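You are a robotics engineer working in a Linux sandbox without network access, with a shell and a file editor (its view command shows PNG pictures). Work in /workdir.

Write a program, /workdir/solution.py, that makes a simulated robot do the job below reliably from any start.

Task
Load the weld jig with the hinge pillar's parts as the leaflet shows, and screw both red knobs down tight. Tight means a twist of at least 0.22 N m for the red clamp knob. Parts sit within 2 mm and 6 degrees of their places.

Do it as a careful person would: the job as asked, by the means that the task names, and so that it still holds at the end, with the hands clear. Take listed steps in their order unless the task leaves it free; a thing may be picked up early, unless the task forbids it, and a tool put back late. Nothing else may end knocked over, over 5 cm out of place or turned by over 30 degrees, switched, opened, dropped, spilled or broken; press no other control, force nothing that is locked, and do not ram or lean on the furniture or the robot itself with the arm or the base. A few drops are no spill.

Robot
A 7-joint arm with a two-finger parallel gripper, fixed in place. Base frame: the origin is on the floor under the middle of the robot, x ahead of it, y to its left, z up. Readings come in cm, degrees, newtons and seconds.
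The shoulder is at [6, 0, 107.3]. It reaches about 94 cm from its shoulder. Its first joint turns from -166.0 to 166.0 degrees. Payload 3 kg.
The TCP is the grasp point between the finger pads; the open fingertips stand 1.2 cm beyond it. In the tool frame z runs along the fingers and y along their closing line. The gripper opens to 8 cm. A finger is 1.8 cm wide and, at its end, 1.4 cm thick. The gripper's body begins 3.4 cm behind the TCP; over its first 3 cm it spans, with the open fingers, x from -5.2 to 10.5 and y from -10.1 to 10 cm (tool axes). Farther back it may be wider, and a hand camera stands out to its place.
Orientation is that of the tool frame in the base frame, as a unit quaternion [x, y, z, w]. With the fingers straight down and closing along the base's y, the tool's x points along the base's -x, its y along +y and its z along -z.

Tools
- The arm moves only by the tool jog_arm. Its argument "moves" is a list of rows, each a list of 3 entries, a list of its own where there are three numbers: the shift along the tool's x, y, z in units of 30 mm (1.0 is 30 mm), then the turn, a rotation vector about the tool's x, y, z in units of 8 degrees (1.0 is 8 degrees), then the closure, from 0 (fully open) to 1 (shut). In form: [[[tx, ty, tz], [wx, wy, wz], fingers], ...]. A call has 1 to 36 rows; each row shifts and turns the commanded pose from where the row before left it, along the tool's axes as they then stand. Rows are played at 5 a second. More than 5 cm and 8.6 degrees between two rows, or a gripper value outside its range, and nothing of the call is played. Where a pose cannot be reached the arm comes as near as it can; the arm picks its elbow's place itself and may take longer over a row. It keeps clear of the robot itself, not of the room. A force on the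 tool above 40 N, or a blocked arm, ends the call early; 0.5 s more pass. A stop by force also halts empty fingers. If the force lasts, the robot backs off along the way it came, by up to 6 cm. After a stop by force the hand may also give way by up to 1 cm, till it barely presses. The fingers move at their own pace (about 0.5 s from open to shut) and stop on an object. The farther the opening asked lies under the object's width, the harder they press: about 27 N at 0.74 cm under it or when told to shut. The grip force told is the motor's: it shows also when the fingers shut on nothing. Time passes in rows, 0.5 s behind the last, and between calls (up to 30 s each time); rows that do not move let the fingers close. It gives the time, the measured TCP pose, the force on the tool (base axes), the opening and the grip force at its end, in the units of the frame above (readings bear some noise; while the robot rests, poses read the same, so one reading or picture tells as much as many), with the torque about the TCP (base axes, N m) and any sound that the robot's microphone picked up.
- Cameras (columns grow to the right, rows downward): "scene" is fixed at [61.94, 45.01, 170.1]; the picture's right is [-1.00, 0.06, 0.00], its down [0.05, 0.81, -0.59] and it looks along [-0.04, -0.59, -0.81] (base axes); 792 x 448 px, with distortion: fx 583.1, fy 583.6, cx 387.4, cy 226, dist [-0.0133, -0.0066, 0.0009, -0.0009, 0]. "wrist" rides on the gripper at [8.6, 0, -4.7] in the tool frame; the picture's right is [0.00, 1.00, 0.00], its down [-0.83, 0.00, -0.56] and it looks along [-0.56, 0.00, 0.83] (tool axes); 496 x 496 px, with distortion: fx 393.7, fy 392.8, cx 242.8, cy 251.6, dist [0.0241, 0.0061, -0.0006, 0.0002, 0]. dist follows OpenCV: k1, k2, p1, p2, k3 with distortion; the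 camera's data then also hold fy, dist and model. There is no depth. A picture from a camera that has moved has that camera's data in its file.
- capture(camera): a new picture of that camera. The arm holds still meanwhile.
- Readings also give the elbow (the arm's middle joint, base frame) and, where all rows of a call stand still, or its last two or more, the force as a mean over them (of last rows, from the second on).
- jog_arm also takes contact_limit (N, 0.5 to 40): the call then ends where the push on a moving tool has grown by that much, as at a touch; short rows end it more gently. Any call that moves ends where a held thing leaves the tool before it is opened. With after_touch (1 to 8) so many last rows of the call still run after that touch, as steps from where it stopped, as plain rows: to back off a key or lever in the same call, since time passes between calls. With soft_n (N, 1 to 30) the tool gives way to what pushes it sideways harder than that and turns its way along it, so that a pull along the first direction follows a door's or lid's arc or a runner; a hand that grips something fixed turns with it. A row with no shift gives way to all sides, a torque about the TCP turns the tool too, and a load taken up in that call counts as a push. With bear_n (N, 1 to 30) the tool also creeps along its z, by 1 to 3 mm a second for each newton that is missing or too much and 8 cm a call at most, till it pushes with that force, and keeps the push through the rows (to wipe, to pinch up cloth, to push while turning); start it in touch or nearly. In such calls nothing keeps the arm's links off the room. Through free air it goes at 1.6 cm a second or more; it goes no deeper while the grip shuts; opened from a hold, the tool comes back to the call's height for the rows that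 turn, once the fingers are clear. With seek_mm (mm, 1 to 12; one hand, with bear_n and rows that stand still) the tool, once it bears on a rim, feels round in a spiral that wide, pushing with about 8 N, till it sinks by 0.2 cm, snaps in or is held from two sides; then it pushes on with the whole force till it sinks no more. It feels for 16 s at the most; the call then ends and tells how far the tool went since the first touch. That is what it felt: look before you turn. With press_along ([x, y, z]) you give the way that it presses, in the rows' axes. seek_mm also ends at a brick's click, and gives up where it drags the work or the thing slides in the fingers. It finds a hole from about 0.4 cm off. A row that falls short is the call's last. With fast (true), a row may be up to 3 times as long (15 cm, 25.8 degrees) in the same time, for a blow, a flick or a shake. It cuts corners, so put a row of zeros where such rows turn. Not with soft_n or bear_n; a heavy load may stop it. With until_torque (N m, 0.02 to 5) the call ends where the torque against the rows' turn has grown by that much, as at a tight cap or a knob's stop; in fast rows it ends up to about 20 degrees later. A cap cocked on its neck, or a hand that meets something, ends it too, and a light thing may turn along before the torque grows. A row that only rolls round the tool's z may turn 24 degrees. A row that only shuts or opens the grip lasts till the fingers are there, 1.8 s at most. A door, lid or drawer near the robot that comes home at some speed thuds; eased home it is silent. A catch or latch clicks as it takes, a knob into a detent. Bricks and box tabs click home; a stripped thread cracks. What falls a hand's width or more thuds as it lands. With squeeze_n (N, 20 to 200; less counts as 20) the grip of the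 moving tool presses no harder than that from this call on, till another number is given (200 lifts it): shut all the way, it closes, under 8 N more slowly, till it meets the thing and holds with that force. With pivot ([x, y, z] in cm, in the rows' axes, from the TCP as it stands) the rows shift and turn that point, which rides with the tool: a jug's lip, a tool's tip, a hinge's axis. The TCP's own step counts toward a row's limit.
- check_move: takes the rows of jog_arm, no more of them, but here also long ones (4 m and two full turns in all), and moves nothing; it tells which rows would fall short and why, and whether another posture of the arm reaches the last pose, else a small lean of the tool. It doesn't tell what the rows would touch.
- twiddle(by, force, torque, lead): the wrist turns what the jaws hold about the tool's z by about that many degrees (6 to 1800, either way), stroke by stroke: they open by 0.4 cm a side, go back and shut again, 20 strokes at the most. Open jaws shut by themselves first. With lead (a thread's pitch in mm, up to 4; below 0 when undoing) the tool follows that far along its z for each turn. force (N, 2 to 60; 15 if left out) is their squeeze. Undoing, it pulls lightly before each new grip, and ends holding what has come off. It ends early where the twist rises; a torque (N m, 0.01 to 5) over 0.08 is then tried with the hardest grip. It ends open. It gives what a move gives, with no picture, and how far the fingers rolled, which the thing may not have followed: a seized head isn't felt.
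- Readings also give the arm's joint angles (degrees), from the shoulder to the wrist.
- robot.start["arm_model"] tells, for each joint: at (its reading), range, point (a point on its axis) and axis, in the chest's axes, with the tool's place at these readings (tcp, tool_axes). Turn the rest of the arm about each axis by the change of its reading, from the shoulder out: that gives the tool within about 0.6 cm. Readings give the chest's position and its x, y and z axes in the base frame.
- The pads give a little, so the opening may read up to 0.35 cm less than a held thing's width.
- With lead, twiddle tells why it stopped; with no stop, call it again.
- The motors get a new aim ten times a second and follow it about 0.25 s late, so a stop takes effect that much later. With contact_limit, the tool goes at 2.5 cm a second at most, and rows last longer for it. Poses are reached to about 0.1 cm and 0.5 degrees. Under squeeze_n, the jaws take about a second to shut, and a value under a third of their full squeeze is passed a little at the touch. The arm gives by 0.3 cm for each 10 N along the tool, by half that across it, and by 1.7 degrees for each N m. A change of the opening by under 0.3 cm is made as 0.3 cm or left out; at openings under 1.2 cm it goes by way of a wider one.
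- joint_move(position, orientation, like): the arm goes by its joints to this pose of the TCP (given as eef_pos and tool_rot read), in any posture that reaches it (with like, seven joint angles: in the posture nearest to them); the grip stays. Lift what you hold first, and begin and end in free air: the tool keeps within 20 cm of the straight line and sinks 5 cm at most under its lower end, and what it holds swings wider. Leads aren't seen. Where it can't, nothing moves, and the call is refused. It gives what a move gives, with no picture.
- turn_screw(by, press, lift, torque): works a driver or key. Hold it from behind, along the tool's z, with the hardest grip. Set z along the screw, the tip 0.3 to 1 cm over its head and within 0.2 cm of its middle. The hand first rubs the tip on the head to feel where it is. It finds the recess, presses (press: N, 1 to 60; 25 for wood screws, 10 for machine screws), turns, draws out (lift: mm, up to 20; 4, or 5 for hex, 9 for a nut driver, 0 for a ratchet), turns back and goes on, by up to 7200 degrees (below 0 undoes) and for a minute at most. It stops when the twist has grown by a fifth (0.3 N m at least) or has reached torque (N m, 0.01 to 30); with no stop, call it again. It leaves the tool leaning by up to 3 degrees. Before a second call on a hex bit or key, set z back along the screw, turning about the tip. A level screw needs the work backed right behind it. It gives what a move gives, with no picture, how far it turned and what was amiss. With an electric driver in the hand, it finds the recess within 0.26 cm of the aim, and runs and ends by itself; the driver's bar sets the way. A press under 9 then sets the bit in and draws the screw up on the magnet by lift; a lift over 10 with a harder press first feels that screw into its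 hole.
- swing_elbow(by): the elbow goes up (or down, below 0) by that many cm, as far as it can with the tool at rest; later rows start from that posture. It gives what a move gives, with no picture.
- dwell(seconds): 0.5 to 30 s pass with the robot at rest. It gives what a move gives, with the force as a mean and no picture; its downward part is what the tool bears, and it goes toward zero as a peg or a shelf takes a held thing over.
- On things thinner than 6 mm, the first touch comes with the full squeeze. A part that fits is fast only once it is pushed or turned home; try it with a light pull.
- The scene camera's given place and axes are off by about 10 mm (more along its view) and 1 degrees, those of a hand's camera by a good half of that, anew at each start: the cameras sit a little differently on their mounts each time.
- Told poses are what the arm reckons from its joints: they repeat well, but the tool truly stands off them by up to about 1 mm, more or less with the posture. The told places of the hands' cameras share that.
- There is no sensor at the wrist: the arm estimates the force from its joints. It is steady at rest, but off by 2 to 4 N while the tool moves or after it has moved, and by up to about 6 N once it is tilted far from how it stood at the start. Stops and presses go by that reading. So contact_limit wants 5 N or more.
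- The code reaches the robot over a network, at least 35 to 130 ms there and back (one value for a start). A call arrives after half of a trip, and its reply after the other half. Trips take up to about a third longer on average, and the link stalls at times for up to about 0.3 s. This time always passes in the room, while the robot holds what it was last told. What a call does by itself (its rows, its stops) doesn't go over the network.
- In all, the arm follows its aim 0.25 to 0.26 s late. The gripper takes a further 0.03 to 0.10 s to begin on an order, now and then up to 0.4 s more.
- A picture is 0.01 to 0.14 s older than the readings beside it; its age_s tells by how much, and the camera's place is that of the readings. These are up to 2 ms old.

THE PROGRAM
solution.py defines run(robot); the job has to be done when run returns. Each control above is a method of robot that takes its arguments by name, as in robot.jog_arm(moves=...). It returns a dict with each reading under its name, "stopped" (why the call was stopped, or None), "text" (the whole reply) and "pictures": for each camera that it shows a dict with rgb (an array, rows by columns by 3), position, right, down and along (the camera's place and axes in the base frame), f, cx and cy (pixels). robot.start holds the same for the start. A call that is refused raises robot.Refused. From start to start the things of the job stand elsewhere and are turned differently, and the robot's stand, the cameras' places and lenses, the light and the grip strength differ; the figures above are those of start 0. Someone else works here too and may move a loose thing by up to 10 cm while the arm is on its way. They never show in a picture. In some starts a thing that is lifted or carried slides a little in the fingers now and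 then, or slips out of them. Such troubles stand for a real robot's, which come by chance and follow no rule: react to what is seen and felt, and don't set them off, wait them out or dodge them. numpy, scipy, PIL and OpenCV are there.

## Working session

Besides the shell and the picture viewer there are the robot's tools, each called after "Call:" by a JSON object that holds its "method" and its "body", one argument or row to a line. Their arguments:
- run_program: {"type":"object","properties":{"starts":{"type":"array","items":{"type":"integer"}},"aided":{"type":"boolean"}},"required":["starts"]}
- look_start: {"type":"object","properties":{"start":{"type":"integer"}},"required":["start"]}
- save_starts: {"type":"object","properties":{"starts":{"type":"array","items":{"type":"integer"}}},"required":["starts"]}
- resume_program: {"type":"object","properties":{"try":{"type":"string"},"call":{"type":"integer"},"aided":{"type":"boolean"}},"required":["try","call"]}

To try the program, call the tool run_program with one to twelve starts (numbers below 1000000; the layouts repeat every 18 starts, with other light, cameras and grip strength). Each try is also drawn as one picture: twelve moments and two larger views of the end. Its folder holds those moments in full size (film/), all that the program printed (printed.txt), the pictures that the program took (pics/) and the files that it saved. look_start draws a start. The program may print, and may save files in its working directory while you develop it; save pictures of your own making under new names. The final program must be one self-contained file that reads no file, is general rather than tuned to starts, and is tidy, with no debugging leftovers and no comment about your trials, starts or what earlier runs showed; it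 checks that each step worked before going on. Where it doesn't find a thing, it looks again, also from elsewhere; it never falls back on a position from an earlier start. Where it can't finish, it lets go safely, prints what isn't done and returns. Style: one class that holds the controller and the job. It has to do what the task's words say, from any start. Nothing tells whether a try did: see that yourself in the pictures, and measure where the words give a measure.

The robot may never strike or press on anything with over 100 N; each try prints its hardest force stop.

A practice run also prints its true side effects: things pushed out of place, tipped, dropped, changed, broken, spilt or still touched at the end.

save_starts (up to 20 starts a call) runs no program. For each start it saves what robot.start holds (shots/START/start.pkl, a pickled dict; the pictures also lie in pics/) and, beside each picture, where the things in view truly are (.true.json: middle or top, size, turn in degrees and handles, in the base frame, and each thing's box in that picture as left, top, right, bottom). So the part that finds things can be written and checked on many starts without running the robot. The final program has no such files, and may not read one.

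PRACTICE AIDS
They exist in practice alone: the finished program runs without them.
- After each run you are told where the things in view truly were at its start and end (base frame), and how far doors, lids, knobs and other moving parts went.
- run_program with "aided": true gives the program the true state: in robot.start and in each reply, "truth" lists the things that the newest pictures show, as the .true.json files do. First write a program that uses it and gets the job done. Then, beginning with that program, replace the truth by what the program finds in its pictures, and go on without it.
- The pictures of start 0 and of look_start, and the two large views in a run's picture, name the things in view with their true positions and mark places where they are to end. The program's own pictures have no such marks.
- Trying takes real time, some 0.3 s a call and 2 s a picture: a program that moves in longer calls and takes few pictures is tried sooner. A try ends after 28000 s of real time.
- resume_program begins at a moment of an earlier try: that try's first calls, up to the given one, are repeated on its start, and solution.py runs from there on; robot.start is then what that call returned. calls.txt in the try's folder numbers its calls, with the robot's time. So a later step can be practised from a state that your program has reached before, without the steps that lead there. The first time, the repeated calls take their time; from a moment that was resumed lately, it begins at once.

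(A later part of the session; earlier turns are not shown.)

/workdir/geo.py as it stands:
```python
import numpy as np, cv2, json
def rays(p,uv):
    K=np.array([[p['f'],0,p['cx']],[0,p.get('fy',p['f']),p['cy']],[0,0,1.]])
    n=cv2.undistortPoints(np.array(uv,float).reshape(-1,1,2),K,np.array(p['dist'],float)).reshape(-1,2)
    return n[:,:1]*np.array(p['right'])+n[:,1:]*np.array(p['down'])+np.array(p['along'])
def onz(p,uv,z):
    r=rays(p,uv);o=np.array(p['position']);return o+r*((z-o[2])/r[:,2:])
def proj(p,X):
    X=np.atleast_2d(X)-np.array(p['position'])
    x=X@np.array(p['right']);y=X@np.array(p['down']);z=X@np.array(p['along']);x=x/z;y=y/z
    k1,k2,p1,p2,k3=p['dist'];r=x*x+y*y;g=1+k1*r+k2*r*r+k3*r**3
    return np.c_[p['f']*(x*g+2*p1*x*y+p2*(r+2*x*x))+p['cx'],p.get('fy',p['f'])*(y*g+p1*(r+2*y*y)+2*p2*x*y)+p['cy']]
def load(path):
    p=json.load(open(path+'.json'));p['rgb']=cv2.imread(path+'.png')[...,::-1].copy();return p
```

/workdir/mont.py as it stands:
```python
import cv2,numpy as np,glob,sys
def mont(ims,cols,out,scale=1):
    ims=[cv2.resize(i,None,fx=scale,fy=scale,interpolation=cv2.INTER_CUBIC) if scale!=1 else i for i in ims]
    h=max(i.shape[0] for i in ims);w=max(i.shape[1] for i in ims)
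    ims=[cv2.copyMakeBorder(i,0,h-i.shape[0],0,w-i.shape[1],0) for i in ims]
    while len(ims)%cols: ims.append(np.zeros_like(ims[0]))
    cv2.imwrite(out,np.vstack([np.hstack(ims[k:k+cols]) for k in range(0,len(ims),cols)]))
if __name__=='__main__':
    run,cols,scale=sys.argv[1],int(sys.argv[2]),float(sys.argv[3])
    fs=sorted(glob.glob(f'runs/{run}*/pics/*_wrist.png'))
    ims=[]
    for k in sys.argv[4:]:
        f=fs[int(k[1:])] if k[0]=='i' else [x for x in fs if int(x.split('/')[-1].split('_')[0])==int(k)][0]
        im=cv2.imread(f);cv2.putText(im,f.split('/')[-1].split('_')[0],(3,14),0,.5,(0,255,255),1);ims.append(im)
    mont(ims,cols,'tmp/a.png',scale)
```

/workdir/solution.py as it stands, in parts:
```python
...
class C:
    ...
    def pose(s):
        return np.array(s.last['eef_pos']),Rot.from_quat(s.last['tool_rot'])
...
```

View /workdir/tmp/a.png

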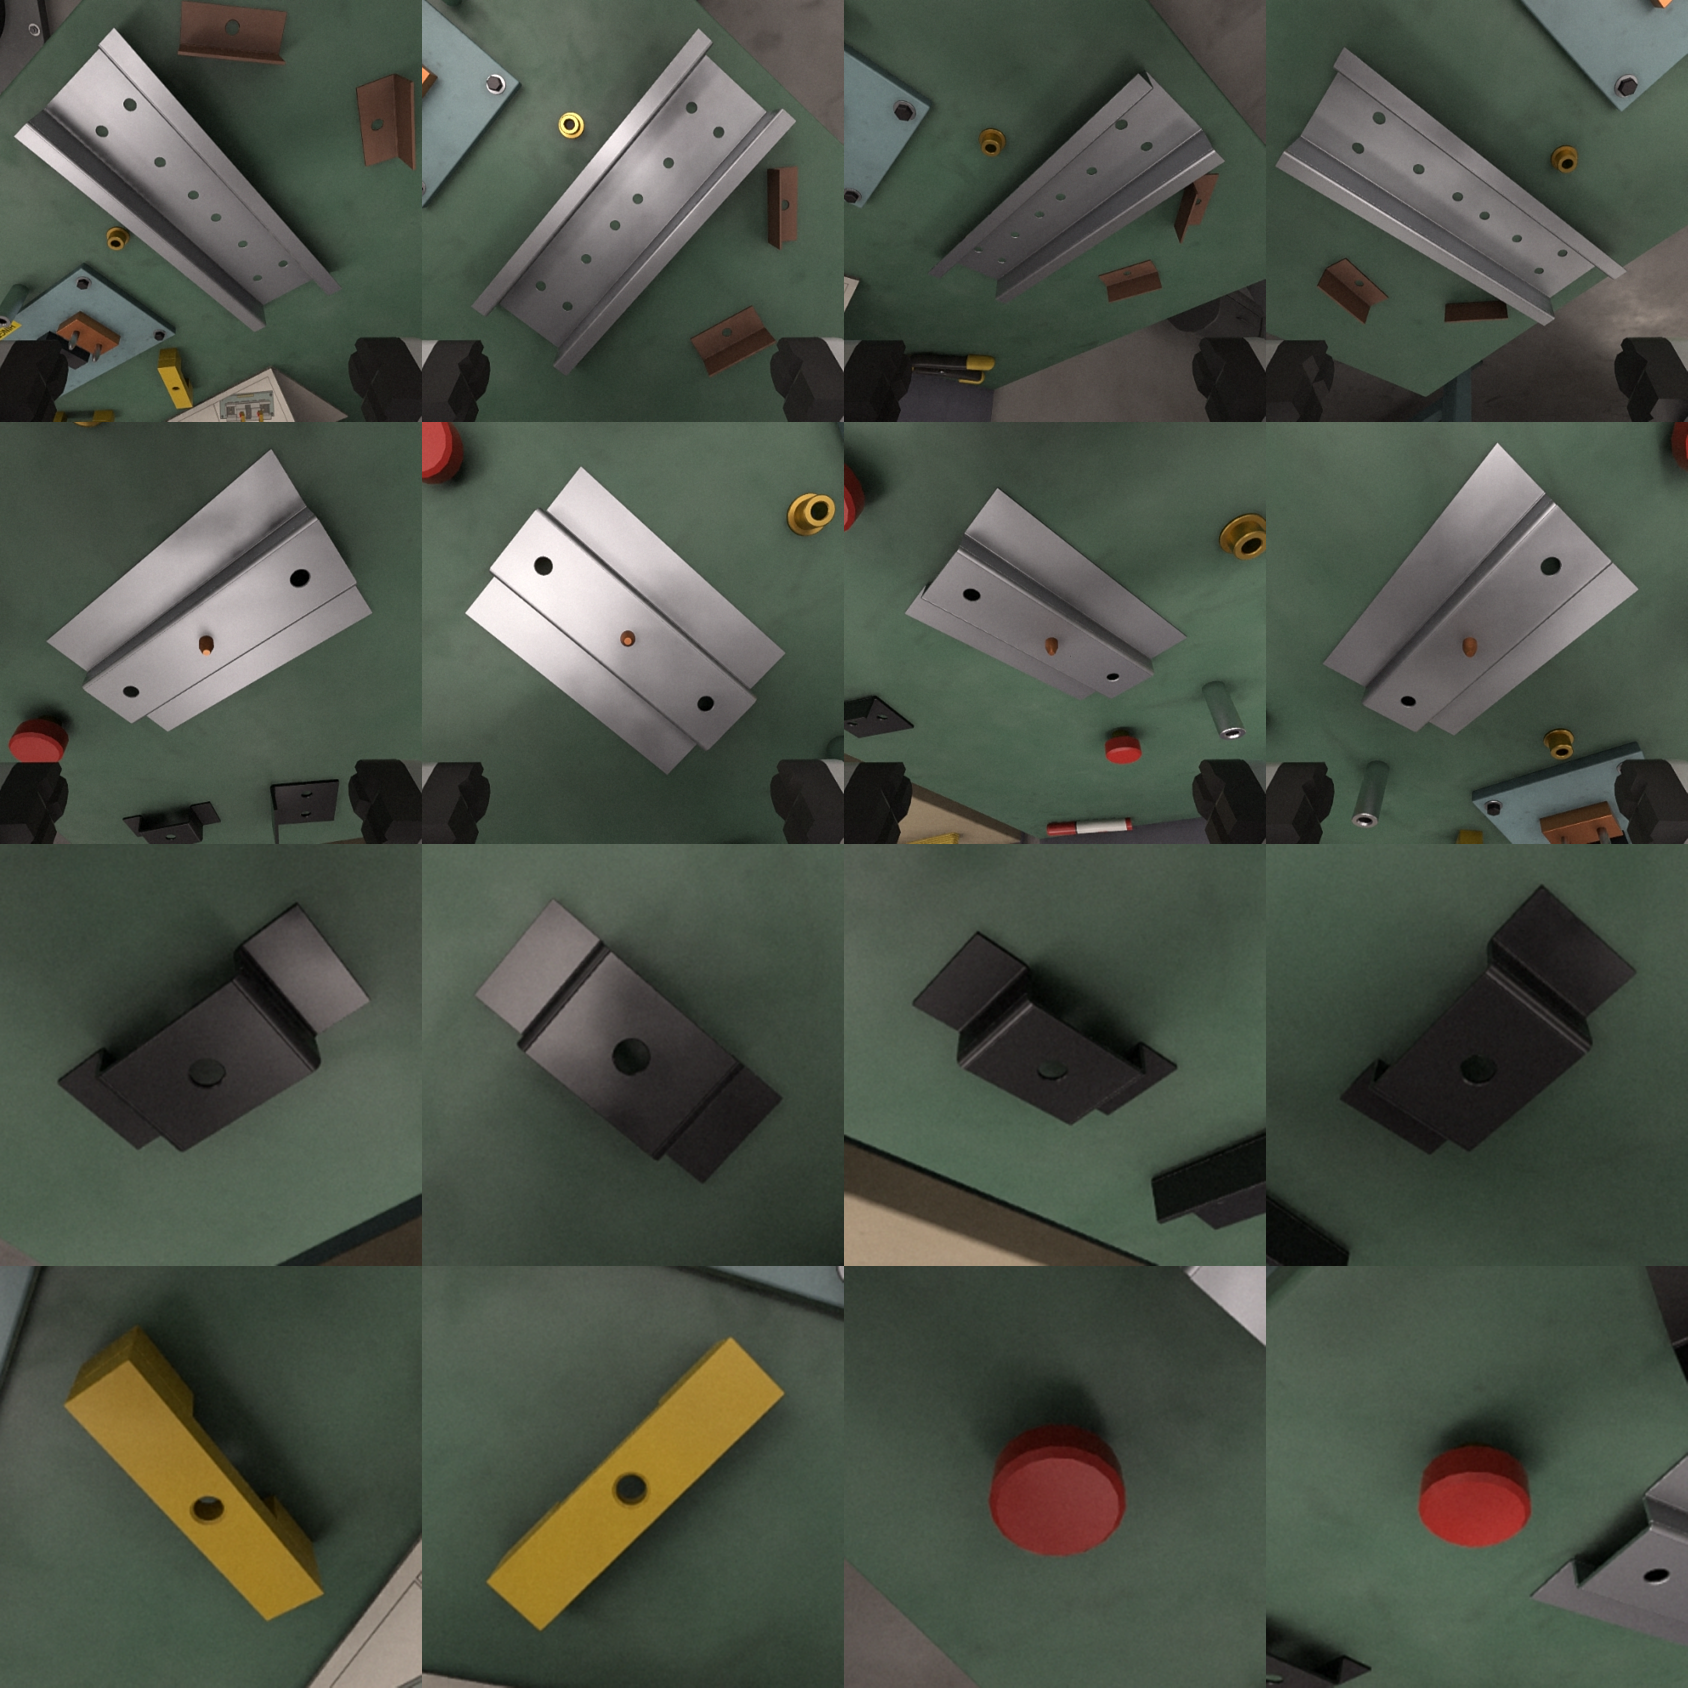

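```bash
cd /workdir; cat > meas.py <<'E'
import numpy as np, cv2, pickle
from scipy.spatial.transform import Rotation as Rot
from scipy.optimize import least_squares
from scipy.ndimage import map_coordinates
def T_(R=None,p=(0,0,0)):
    T=np.eye(4)
    if R is not None: T[:3,:3]=R
    T[:3,3]=p; return T
def exp(v): return T_(Rot.from_rotvec(v[3:]).as_matrix(),v[:3])
def planar(x,y,z,yaw): return T_(Rot.from_euler('z',yaw,degrees=True).as_matrix(),(x,y,z))
def ap(T,P): return P@T[:3,:3].T+T[:3,3]
def camT(p):
    R=np.c_[p['right'],p['down'],p['along']];U,_,V=np.linalg.svd(R);return T_(U@V,p['position'])
def pix(p,X):
    x=X[:,0]/X[:,2];y=X[:,1]/X[:,2]
    k1,k2,p1,p2,k3=p['dist'];r=x*x+y*y;g=1+k1*r+k2*r*r+k3*r**3
    return np.c_[p['f']*(x*g+2*p1*x*y+p2*(r+2*x*x))+p['cx'],p['fy']*(y*g+p1*(r+2*y*y)+2*p2*x*y)+p['cy']]
# model: dict(boxes=[(x0,x1,y0,y1,z0,z1)], cyls=[(x,y,r,z0,z1)], rings=[(x,y,r,z)])
def inside(m,P,e=0):
    k=np.zeros(len(P),bool)
    for b in m['boxes']:
        b=np.reshape(b,(3,2));k|=((P>b[:,0]+e)&(P<b[:,1]-e)).all(1)
    return k
def samples(m,eye,ref):
    P=[];T=[];Q=[]
    for b,b0 in zip(m['boxes'],ref['boxes']):
        b=np.reshape(b,(3,2));b0=np.reshape(b0,(3,2))
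        for a in range(3):
            L=b0[a,1]-b0[a,0]
            if L<0.45: continue
            n=int(np.clip(L/0.25,2,40));t=(np.arange(n)+.7)/(n+.4)
            i,j=(a+1)%3,(a+2)%3
            for u in b[i]:
                for v in b[j]:
                    q=np.zeros((n,3));q[:,a]=b[a,0]+t*(b[a,1]-b[a,0]);q[:,i]=u;q[:,j]=v
                    P.append(q);T.append(np.tile(np.eye(3)[a],(n,1)));Q.append(np.full(n,a))
    a=np.arange(32)*np.pi/16
    for x,y,r,z in m['rings']:
        P.append(np.c_[x+r*np.cos(a),y+r*np.sin(a),z+0*a]);T.append(np.c_[-np.sin(a),np.cos(a),0*a]);Q.append(np.full(32,3))
    for (x,y,r,z0,z1),c0 in zip(m['cyls'],ref['cyls']):
        d=eye[:2]-[x,y];an=np.arctan2(d[1],d[0]);h=np.arccos(min(1,r/np.hypot(*d)));n=int(max(2,(c0[4]-c0[3])/.2))
        for s in(-1,1):
            z=z0+(z1-z0)*(np.arange(n)+.7)/(n+.4)
            P.append(np.c_[x+r*np.cos(an+s*h)+0*z,y+r*np.sin(an+s*h)+0*z,z]);T.append(np.tile([0,0,1.],(n,1)));Q.append(np.full(n,4))
    return np.vstack(P),np.vstack(T),np.concatenate(Q)
def hidden(m,P,eye,e=0.012):
    D=eye-P;D[np.abs(D)<1e-9]=1e-9;k=np.zeros(len(P),bool)
    for b in m['boxes']:
        b=np.reshape(b,(3,2));t0=(b[:,0]+e-P)/D;t1=(b[:,1]-e-P)/D
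        lo=np.minimum(t0,t1).max(1);hi=np.maximum(t0,t1).min(1);k|=(hi>lo)&(hi>0)&(lo<1)
    for x,y,r,z0,z1 in m['cyls']:
        o=P[:,:2]-[x,y];A=(D[:,:2]**2).sum(1);B=(o*D[:,:2]).sum(1);C=(o*o).sum(1)-(r-e)**2
        q=B*B-A*C;s=np.sqrt(np.maximum(q,0));t0=(z0+e-P[:,2])/D[:,2];t1=(z1-e-P[:,2])/D[:,2]
        lo=np.maximum((-B-s)/A,np.minimum(t0,t1));hi=np.minimum((-B+s)/A,np.maximum(t0,t1));k|=(q>0)&(hi>lo)&(hi>0)
    return k
def visible(m,P,Q,eye):
    ok=~hidden(m,P,eye)
    for a in range(3):
        k=Q==a;i,j=(a+1)%3,(a+2)%3;c=0
        for u in(-1,1):
            for v in (-1,1):
                d=np.zeros(3);d[i]=u*.005;d[j]=v*.005;c=c+inside(m,P[k]+d)
        ok[k]&=(c==1)
    return ok
def search(img,uv,n,rng,thr=2.5):
    s=np.arange(-rng-1.5,rng+1.51,.5);t=n[:,::-1]*[1,-1];pr=0
    for w in(-1,0,1):
        q=(uv+w*t)[:,None]+s[None,:,None]*n[:,None]
        pr=pr+cv2.remap(img,q[...,0].astype('f4'),q[...,1].astype('f4'),cv2.INTER_CUBIC)/3
    g=np.linalg.norm(pr[:,3:]-pr[:,:-3],axis=2)/1.5;s=(s[3:]+s[:-3])/2
    pk=(g[:,1:-1]>=g[:,:-2])&(g[:,1:-1]>g[:,2:])
    sc=np.where(pk,np.sqrt(g[:,1:-1])*np.exp(-.5*(s[1:-1]/(.8*rng))**2),0);i=sc.argmax(1)+1;r=np.arange(len(i))
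    a,b,c=g[r,i-1],g[r,i],g[r,i+1]
    return s[i]+.25*(a-c)/np.minimum(a-2*b+c,-1e-6),(sc.max(1)>0)&(b>thr),b
def fit(pics,model,dims,pose,he,free,freepose=(0,1,3),freehe=False,sched=(8,6,4,3,2,2),fixhe=None):
    dims=dict(dims);pose=np.array(pose,float);he=np.array(he,float);ref=model(dims)
    imgs=[cv2.GaussianBlur(p['rgb'].astype('f4'),(0,0),.5) for p in pics];cams=[camT(p) for p in pics]
    def unpack(x):
        d=dict(dims);d.update(zip(free,x));k=len(free);po=pose.copy();po[list(freepose)]=x[k:k+len(freepose)];k+=len(freepose)
        return d,po,(x[k:k+6] if freehe else he),x[k+6*freehe:].reshape(-1,3)
    x=np.r_[[dims[k] for k in free],pose[list(freepose)],he if freehe else [],np.zeros(3*len(pics))]
    def view(x,i,m=None):
        d,po,h,off=unpack(x);m=m or model(d);M=np.linalg.inv(T_(None,off[i])@cams[i]@exp(h))@planar(*po);eye=np.linalg.inv(M)[:3,3]
        return m,M,eye,samples(m,eye,ref)
    for rng in sched:
        cor=[]
        for i,p in enumerate(pics):
            m,M,eye,(P,T,Q)=view(x,i);uv=pix(p,ap(M,P));t=pix(p,ap(M,P+.01*T))-uv;t/=np.linalg.norm(t,axis=1,keepdims=True)+1e-12
            n=np.c_[-t[:,1],t[:,0]]
            ok=visible(m,P,Q,eye)&(uv>6).all(1)&(uv<490).all(1)&~((uv[:,1]>390)&(np.abs(uv[:,0]-245)>150))
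            k=np.where(ok)[0];d,f,b=search(imgs[i],uv[k],n[k],rng);k=k[f]
            cor.append((k,uv[k]+d[f,None]*n[k],n[k],np.minimum(b[f]/12,1)**.5))
        def res(x):
            r=[];m=model(unpack(x)[0])
            for i,p in enumerate(pics):
                _,M,eye,(P,T,Q)=view(x,i,m);k,q,n,w=cor[i];r.append(w*((pix(p,ap(M,P[k]))-q)*n).sum(1))
            return np.concatenate(r)
        for it in range(2):
            r=res(x);J=np.zeros((len(r),len(x)));no=len(x)-3*len(pics)
            for j in range(no):
                y=x.copy();y[j]+=1e-4;J[:,j]=(res(y)-r)/1e-4
            ed=np.cumsum([0]+[len(c[0]) for c in cor])
            for a in range(3):
                y=x.copy();y[no+a::3]+=1e-4;g=(res(y)-r)/1e-4
                for i in range(len(pics)): J[ed[i]:ed[i+1],no+3*i+a]=g[ed[i]:ed[i+1]]
            w=1/(1+(r/(.2*rng))**2);H=J.T@(J*w[:,None]);g=J.T@(w*r);lam=np.r_[np.full(no,1e-2),np.full(3*len(pics),(rng**2)*1500)]
            H+=np.diag(lam);g[no:]+=lam[no:]*x[no:];x=x-np.linalg.solve(H,g)
    d,po,h,off=unpack(x);r=res(x)
    print('n',len(r),'med',np.median(np.abs(r)).round(3),'pose',po.round(3),'he',np.round(h[:3],3),np.degrees(h[3:]).round(3))
    print({k:round(float(d[k]),3) for k in free});print('off sd',off.std(0).round(3))
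    outs=[]
    for i,p in enumerate(pics):
        m,M,eye,(P,T,Q)=view(x,i);uv=pix(p,ap(M,P))[visible(m,P,Q,eye)]
        lo=np.clip(uv.min(0)-15,0,495).astype(int);hi=np.clip(uv.max(0)+15,0,495).astype(int);sc=750/max(hi-lo)
        im=cv2.warpAffine(p['rgb'][...,::-1],np.array([[sc,0,-lo[0]*sc],[0,sc,-lo[1]*sc]]),(750,750),flags=cv2.INTER_CUBIC)
        im=(255*(im/255.)**.7).astype('u1')
        for q in (uv-lo)*sc: cv2.circle(im,(int(q[0]*16),int(q[1]*16)),18,(255,0,255),-1,cv2.LINE_AA,4)
        outs.append(im)
    return d,po,h,off,outs
def jig(d):
    B=[(-d['L'],d['L'],-d['W'],d['W'],0,d['H'])];C=[];R=[];z=d['H2']
    B.append((-d['c'],d['c'],-d['bw'],d['bw'],d['H']-.01,z))
    for s in(-1,1):
        for x,h,w in((d['nx'],d['nh'],d['nw']),(d['sx'],d['sh'],d['bw'])): B.append((s*x-h,s*x+h,-w,w,d['H']-.01,z))
        C.append((s*d['stx'],0,d['sr'],z,d['sz']-.3));R.append((s*d['stx'],0,d['sr2'],d['sz']))
        C.append((s*d['px'],0,d['pr'],z,d['pz']-.6));R.append((s*d['px'],0,d['pr2'],d['pz']))
        for t in(-1,1):
            C.append((s*d['qx'],t*d['qy'],d['qr'],z,d['qz']-.6));R.append((s*d['qx'],t*d['qy'],d['pr2'],d['qz']))
    return dict(boxes=B,cyls=C,rings=R)
E
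python3 -c "
from meas import *
from geo import onz,rays
from mont import mont
L=pickle.load(open('runs/006_start13/log.pkl','rb'))
mont([L[i]['pic']['rgb'][...,::-1].copy() for i in (2,7,8,0)],2,'tmp/a.png',1)
"
```

```text
(no output)
```

View /workdir/tmp/a.png

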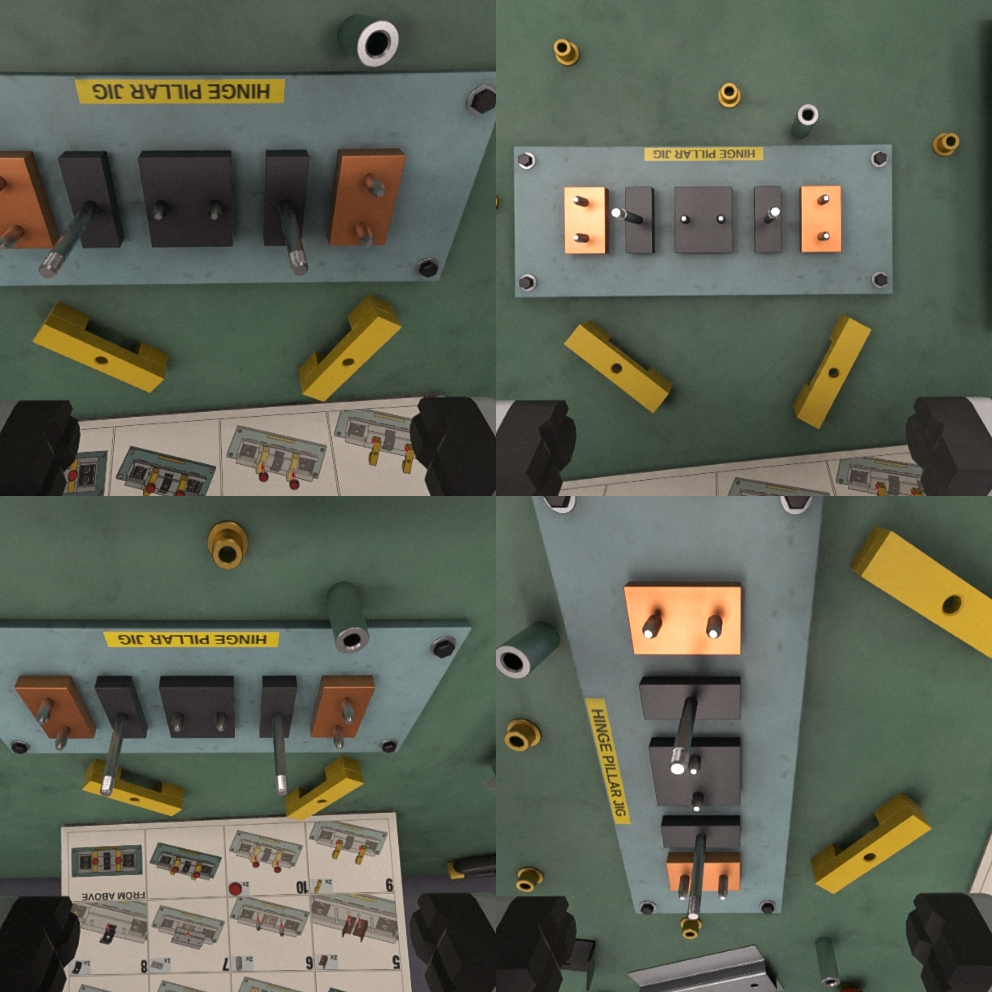

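```bash
cd /workdir; cat > m1.py <<'E'
from meas import *
from geo import onz,rays
from mont import mont
L=pickle.load(open('runs/006_start13/log.pkl','rb'))
def tri(obs):
    A=0;b=0
    for i,uv in obs:
        p=L[i]['pic'];r=rays(p,[uv])[0];r/=np.linalg.norm(r);M=np.eye(3)-np.outer(r,r);A=A+M;b=b+M@p['position']
    return np.linalg.solve(A,b).round(2)
print('stud',tri([(2,(298,269)),(7,(775-496,212)),(8,(282,791-496)),(0,(678-496,768-496))]))
print('stud',tri([(2,(47,271)),(7,(616-496,212)),(8,(106,792-496))]))
print('corner',tri([(2,(438,281)),(7,(892-496,293)),(8,(404,752-496))]))
print('corner',tri([(7,(892-496,144)),(8,(471,627-496))]))
print('copper',tri([(2,(406,155)),(7,(841-496,186)),(8,(375,683-496)),(0,(624-496,586-496))]))
print('copper',tri([(2,(385,245)),(7,(841-496,252)),(8,(355,738-496)),(0,(743-496,586-496))]))
print('pin',tri([(7,(824-496,199)),(0,(648-496,633-496))]))
print('cpin',tri([(7,(721-496,218)),(0,(694-496,772-496))]))
print(onz(L[7]['pic'],[(18,145),(19,296),(396,293),(396,144)],75))
E
python3 m1.py
```

```text
stud [54.44 12.63 82.79]
stud [54.44  0.88 82.83]
corner [61.29 24.5  74.96]
corner [47.29 24.31 74.94]
copper [51.35 19.34 75.91]
copper [57.48 19.34 76.09]
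pin [52.69 17.41 77.59]
cpin [54.42  8.39 77.62]
[[ 47.33683823 -10.97013554  75.        ]
 [ 61.43314158 -10.91959922  75.        ]
 [ 61.27861812  24.27196125  75.        ]
 [ 47.29534506  24.31633724  75.        ]]
```

```bash
cd /workdir; cat > m2.py <<'E'
from meas import *
from mont import mont
L=pickle.load(open('runs/006_start13/log.pkl','rb'))
P=lambda t:[l['pic'] for l in L if l['tag']==t]
d=dict(L=17.6,W=7,H=1,H2=2,c=2.6,bw=3,nx=10.7,nh=1.85,nw=3,sx=5.85,sh=1.2,stx=5.85,sr=.4,sz=8.8,sr2=.3,px=1.6,pr=.4,pz=3.6,pr2=.18,qx=10.7,qy=1.6,qr=.4,qz=3.7)
d,po,he,off,o=fit(P('jig'),jig,d,(54.35,6.7,74,90),np.zeros(6),[],(0,1,3),True,sched=(10,8,6,4))
d,po,he,off,o=fit(P('jig'),jig,d,po,he,list(d),(0,1,3),True,sched=(4,3,2,2,1.5))
print(off.round(3))
pickle.dump((d,po,he),open('tmp/jig.pkl','wb'))
mont([o[i] for i in (0,3,9,12)],2,'tmp/a.png',1)
E
time python3 m2.py
```

```text
n 10890 med 0.667 pose [54.427  6.847 74.    89.954] he [-0.079 -0.166  0.256] [-0.259  0.366  0.272]
{}
off sd [0.015 0.024 0.004]
n 10772 med 0.202 pose [54.473  6.891 74.    89.999] he [-0.099 -0.115  0.458] [-0.242  0.405  0.225]
{'L': 17.437, 'W': 6.947, 'H': 0.92, 'H2': 2.163, 'c': 2.58, 'bw': 2.981, 'nx': 10.587, 'nh': 1.769, 'nw': 2.971, 'sx': 5.787, 'sh': 1.19, 'stx': 5.796, 'sr': 0.398, 'sz': 8.802, 'sr2': 0.299, 'px': 1.601, 'pr': 0.4, 'pz': 3.538, 'pr2': 0.18, 'qx': 10.594, 'qy': 1.597, 'qr': 0.393, 'qz': 4.087}
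off sd [0.013 0.011 0.011]
[[-0.013  0.017 -0.018]
 [-0.011  0.007  0.   ]
 [ 0.015 -0.001 -0.004]
 [ 0.008 -0.001 -0.004]
 [-0.01  -0.007  0.002]
 [-0.013 -0.001  0.004]
 [-0.    -0.008  0.019]
 [ 0.017 -0.006  0.006]
 [ 0.019  0.016 -0.001]
 [-0.019 -0.022 -0.024]
 [ 0.01   0.008  0.003]
 [-0.007  0.011 -0.004]
 [ 0.003 -0.014  0.014]]
real	0m11.265s
user	0m13.157s
sys	0m0.228s
```

View /workdir/tmp/a.png

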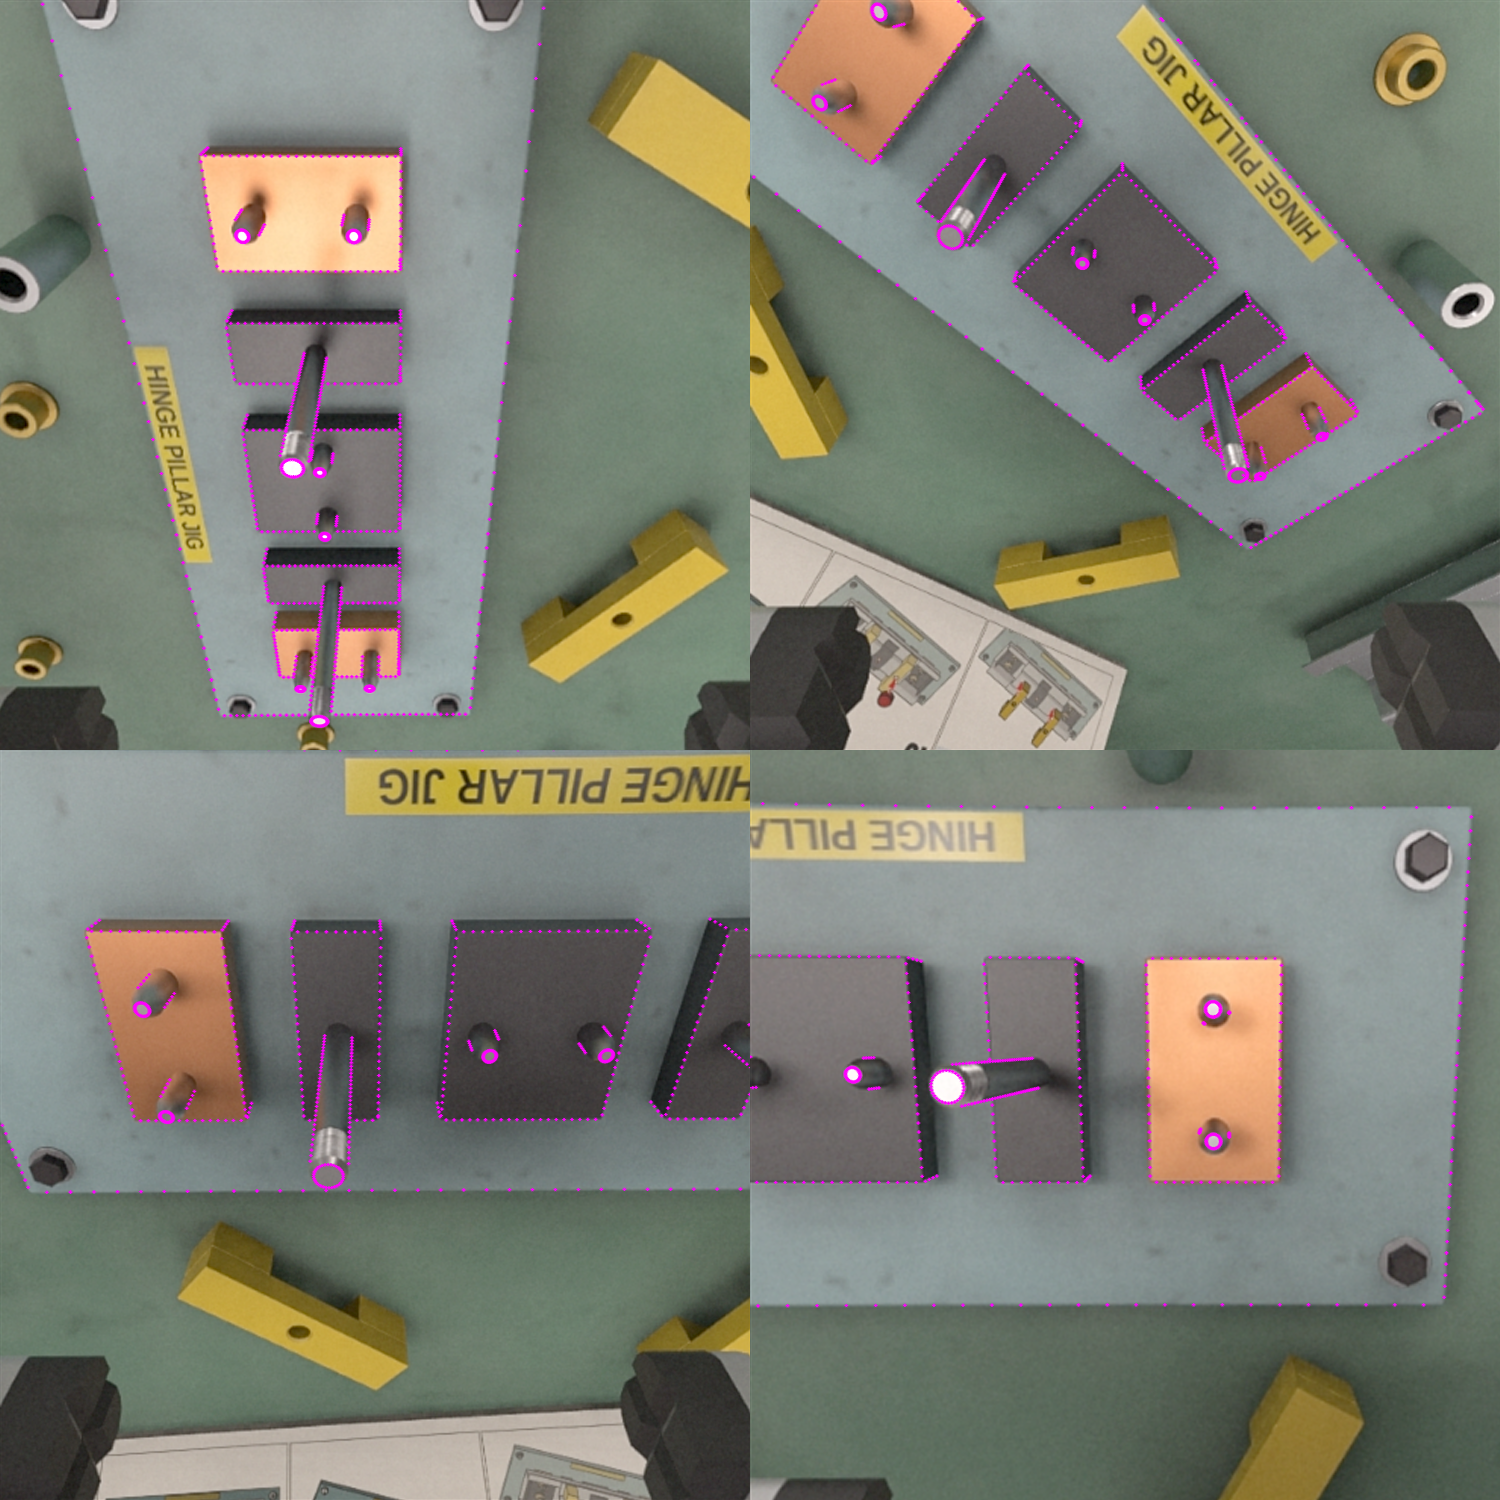

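```bash
cd /workdir; cat > m3.py <<'E'
from meas import *
from mont import mont
L=pickle.load(open('runs/006_start13/log.pkl','rb'))
P=lambda t:[l['pic'] for l in L if l['tag']==t]
_,_,he=pickle.load(open('tmp/jig.pkl','rb'))
def chan(d):
    B=[(-d['L'],d['L'],-d['w'],d['w'],0,d['t'])]
    for s in(-1,1):
        B.append((-d['L'],d['L'],*sorted((s*d['w'],s*(d['w']-d['t']))),0,d['h']))
        B.append((-d['L'],d['L'],*sorted((s*d['W'],s*(d['w']-d['t']))),d['h']-d['t'],d['h']))
    R=[(s*x,y,r,d['t']) for s in(-1,1) for x,y,r in((1.6,0,d['r1']),(5.8,0,d['r2']),(10.6,1.6,d['r3']),(10.6,-1.6,d['r3']))]
    return dict(boxes=B,cyls=[],rings=R)
def ell(d,ys):
    return dict(boxes=[(-d['a'],d['a'],-d['b'],d['b'],0,d['t']),(d['a']-d['t'],d['a'],-d['b'],d['b'],0,d['h'])],cyls=[],rings=[(d['x'],y,d['r'],d['t']) for y in ys])
def close(d):
    B=[(-d['L'],d['L'],-d['w'],d['w'],d['h']-d['t'],d['h'])]
    for s in(-1,1):
        B.append((-d['L'],d['L'],*sorted((s*d['w'],s*(d['w']-d['t']))),0,d['h']))
        B.append((-d['L'],d['L'],*sorted((s*d['W'],s*(d['w']-d['t']))),0,d['t']))
    return dict(boxes=B,cyls=[(0,0,d['pr'],d['h'],d['h']+.5)],rings=[(s*d['x'],0,d['r'],d['h']) for s in(-1,1)]+[(0,0,d['pr2'],d['pz'])])
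def saddle(d):
    m=close(dict(d,pr=0,pr2=0,pz=0,x=0));m['cyls']=[];m['rings']=[(0,0,d['r'],d['h'])];return m
def bridge(d):
    B=[(-d['a'],d['a'],-d['b'],d['b'],d['g'],d['h'])]+[(-d['a'],d['a'],*sorted((s*d['b'],s*d['c'])),0,d['h']) for s in(-1,1)]
    return dict(boxes=B,cyls=[],rings=[(0,0,d['r'],d['h']),(0,0,d['r2'],d['h']-.1)])
tube=lambda d:dict(boxes=[],cyls=[(0,0,d['R'],0,d['h'])],rings=[(0,0,d['R'],d['h']),(0,0,d['r'],d['h']),(0,0,d['r2'],d['h']-.1)])
nut=lambda d:dict(boxes=[],cyls=[(0,0,d['R'],0,d['h']),(0,0,d['F'],0,d['t'])],rings=[(0,0,d['R'],d['h']),(0,0,d['r'],d['h']),(0,0,d['F'],d['t']),(0,0,d['F'],0)])
knob=lambda d:dict(boxes=[],cyls=[(0,0,d['R'],d['z0'],d['z1'])],rings=[(0,0,d['R'],d['z0']),(0,0,d['R'],d['z1']),(0,0,d['r'],d['h'])])
J=[('chan',chan,dict(L=14.5,w=3.6,W=5.2,h=3,t=.12,r1=.5,r2=.5,r3=.5),(50.1,38.3,74,1)),
('hinge',lambda d:ell(d,(-1.6,1.6)),dict(a=2.85,b=3.1,t=.25,h=2.2,x=-.3,r=.47),(38.9,-19,74,-13)),
('bulk',lambda d:ell(d,(0,)),dict(a=1.35,b=3.4,t=.2,h=2.6,x=-.1,r=.47),(40.4,48.5,74,-45)),
('close',close,dict(L=7.8,w=2.1,W=5.2,h=1.5,t=.12,x=5.8,r=.47,pr=.38,pr2=.18,pz=2.6),(53.7,-25.3,74,21)),
('saddle',saddle,dict(L=1.7,w=2.35,W=4.2,h=1.6,t=.15,r=.47),(44.2,-44.5,74,90)),
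('bridge',bridge,dict(a=1.1,b=5,c=2.5,g=1.5,h=2.6,r=.55,r2=.45),(68.3,18.5,74,62)),
('tube',tube,dict(R=.9,h=4.2,r=.58,r2=.46),(45.8,16.1,74,0)),
('nut',nut,dict(R=.8,h=1.3,r=.46,F=1.1,t=.25),(47.4,29.7,74,0)),
('knob',knob,dict(R=1.7,z0=1.1,z1=2.2,r=1.5,h=2.4),(40.7,-29.5,74,0))]
O=[]
for t,m,d,po in J:
    print('==',t,po);fp=(0,1) if t in('tube','nut','knob') else (0,1,3)
    d,po,_,off,o=fit(P(t),m,d,po,he,[],fp,sched=(6,4))
    d,po,_,off,o=fit(P(t),m,d,po,he,list(d),fp,sched=(5,4,3,2,2,1.5))
    O+=[o[0],o[2]]
mont(O[:8],4,'tmp/a.png',.62);mont(O[8:],4,'tmp/b.png',.55)
E
time python3 m3.py | grep -v -e '^{}' -e off
```

```text
== chan (50.1, 38.3, 74, 1)
n 3341 med 0.439 pose [50.082 38.188 74.     0.706] he [-0.099 -0.115  0.458] [-0.242  0.405  0.225]
n 3416 med 0.158 pose [50.081 38.187 74.     0.655] he [-0.099 -0.115  0.458] [-0.242  0.405  0.225]
{'L': 14.507, 'w': 3.725, 'W': 5.204, 'h': 2.876, 't': 0.072, 'r1': 0.468, 'r2': 0.465, 'r3': 0.474}
== hinge (38.9, -19, 74, -13)
n 1189 med 0.431 pose [ 38.861 -19.052  74.    -12.862] he [-0.099 -0.115  0.458] [-0.242  0.405  0.225]
n 1171 med 0.247 pose [ 38.857 -19.051  74.    -12.984] he [-0.099 -0.115  0.458] [-0.242  0.405  0.225]
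{'a': 2.838, 'b': 3.088, 't': 0.264, 'h': 2.154, 'x': -0.272, 'r': 0.456}
== bulk (40.4, 48.5, 74, -45)
n 919 med 0.38 pose [ 40.37   48.463  74.    -44.469] he [-0.099 -0.115  0.458] [-0.242  0.405  0.225]
n 903 med 0.161 pose [ 40.372  48.458  74.    -44.452] he [-0.099 -0.115  0.458] [-0.242  0.405  0.225]
{'a': 1.339, 'b': 3.378, 't': 0.187, 'h': 2.575, 'x': -0.18, 'r': 0.462}
== close (53.7, -25.3, 74, 21)
n 2443 med 0.396 pose [ 53.696 -25.35   74.     21.145] he [-0.099 -0.115  0.458] [-0.242  0.405  0.225]
n 2433 med 0.258 pose [ 53.699 -25.357  74.     21.169] he [-0.099 -0.115  0.458] [-0.242  0.405  0.225]
{'L': 7.798, 'w': 2.056, 'W': 5.186, 'h': 1.504, 't': 0.11, 'x': 5.802, 'r': 0.462, 'pr': 0.396, 'pr2': 0.179, 'pz': 2.508}
== saddle (44.2, -44.5, 74, 90)
n 1248 med 0.639 pose [ 44.131 -44.571  74.     89.795] he [-0.099 -0.115  0.458] [-0.242  0.405  0.225]
n 1228 med 0.369 pose [ 44.117 -44.577  74.     89.848] he [-0.099 -0.115  0.458] [-0.242  0.405  0.225]
{'L': 1.702, 'w': 2.328, 'W': 4.213, 'h': 1.548, 't': 0.1, 'r': 0.467}
== bridge (68.3, 18.5, 74, 62)
n 1130 med 0.215 pose [68.254 18.418 74.    61.544] he [-0.099 -0.115  0.458] [-0.242  0.405  0.225]
n 1119 med 0.112 pose [68.257 18.424 74.    61.569] he [-0.099 -0.115  0.458] [-0.242  0.405  0.225]
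{'a': 1.101, 'b': 4.986, 'c': 2.316, 'g': 1.466, 'h': 2.549, 'r': 0.442, 'r2': 0.45}
== tube (45.8, 16.1, 74, 0)
n 526 med 0.742 pose [45.781 16.008 74.     0.   ] he [-0.099 -0.115  0.458] [-0.242  0.405  0.225]
n 512 med 0.313 pose [45.779 16.    74.     0.   ] he [-0.099 -0.115  0.458] [-0.242  0.405  0.225]
{'R': 0.878, 'h': 4.142, 'r': 0.551, 'r2': 0.46}
== nut (47.4, 29.7, 74, 0)
n 595 med 1.017 pose [47.396 29.613 74.     0.   ] he [-0.099 -0.115  0.458] [-0.242  0.405  0.225]
n 612 med 0.42 pose [47.4   29.596 74.     0.   ] he [-0.099 -0.115  0.458] [-0.242  0.405  0.225]
{'R': 0.766, 'h': 1.188, 'r': 0.443, 'F': 1.067, 't': 0.112}
== knob (40.7, -29.5, 74, 0)
n 436 med 0.489 pose [ 40.681 -29.579  74.      0.   ] he [-0.099 -0.115  0.458] [-0.242  0.405  0.225]
n 432 med 0.198 pose [ 40.681 -29.581  74.      0.   ] he [-0.099 -0.115  0.458] [-0.242  0.405  0.225]
{'R': 1.682, 'z0': 1.134, 'z1': 2.175, 'r': 1.487, 'h': 2.394}
real	0m6.677s
user	0m8.731s
sys	0m0.347s
```

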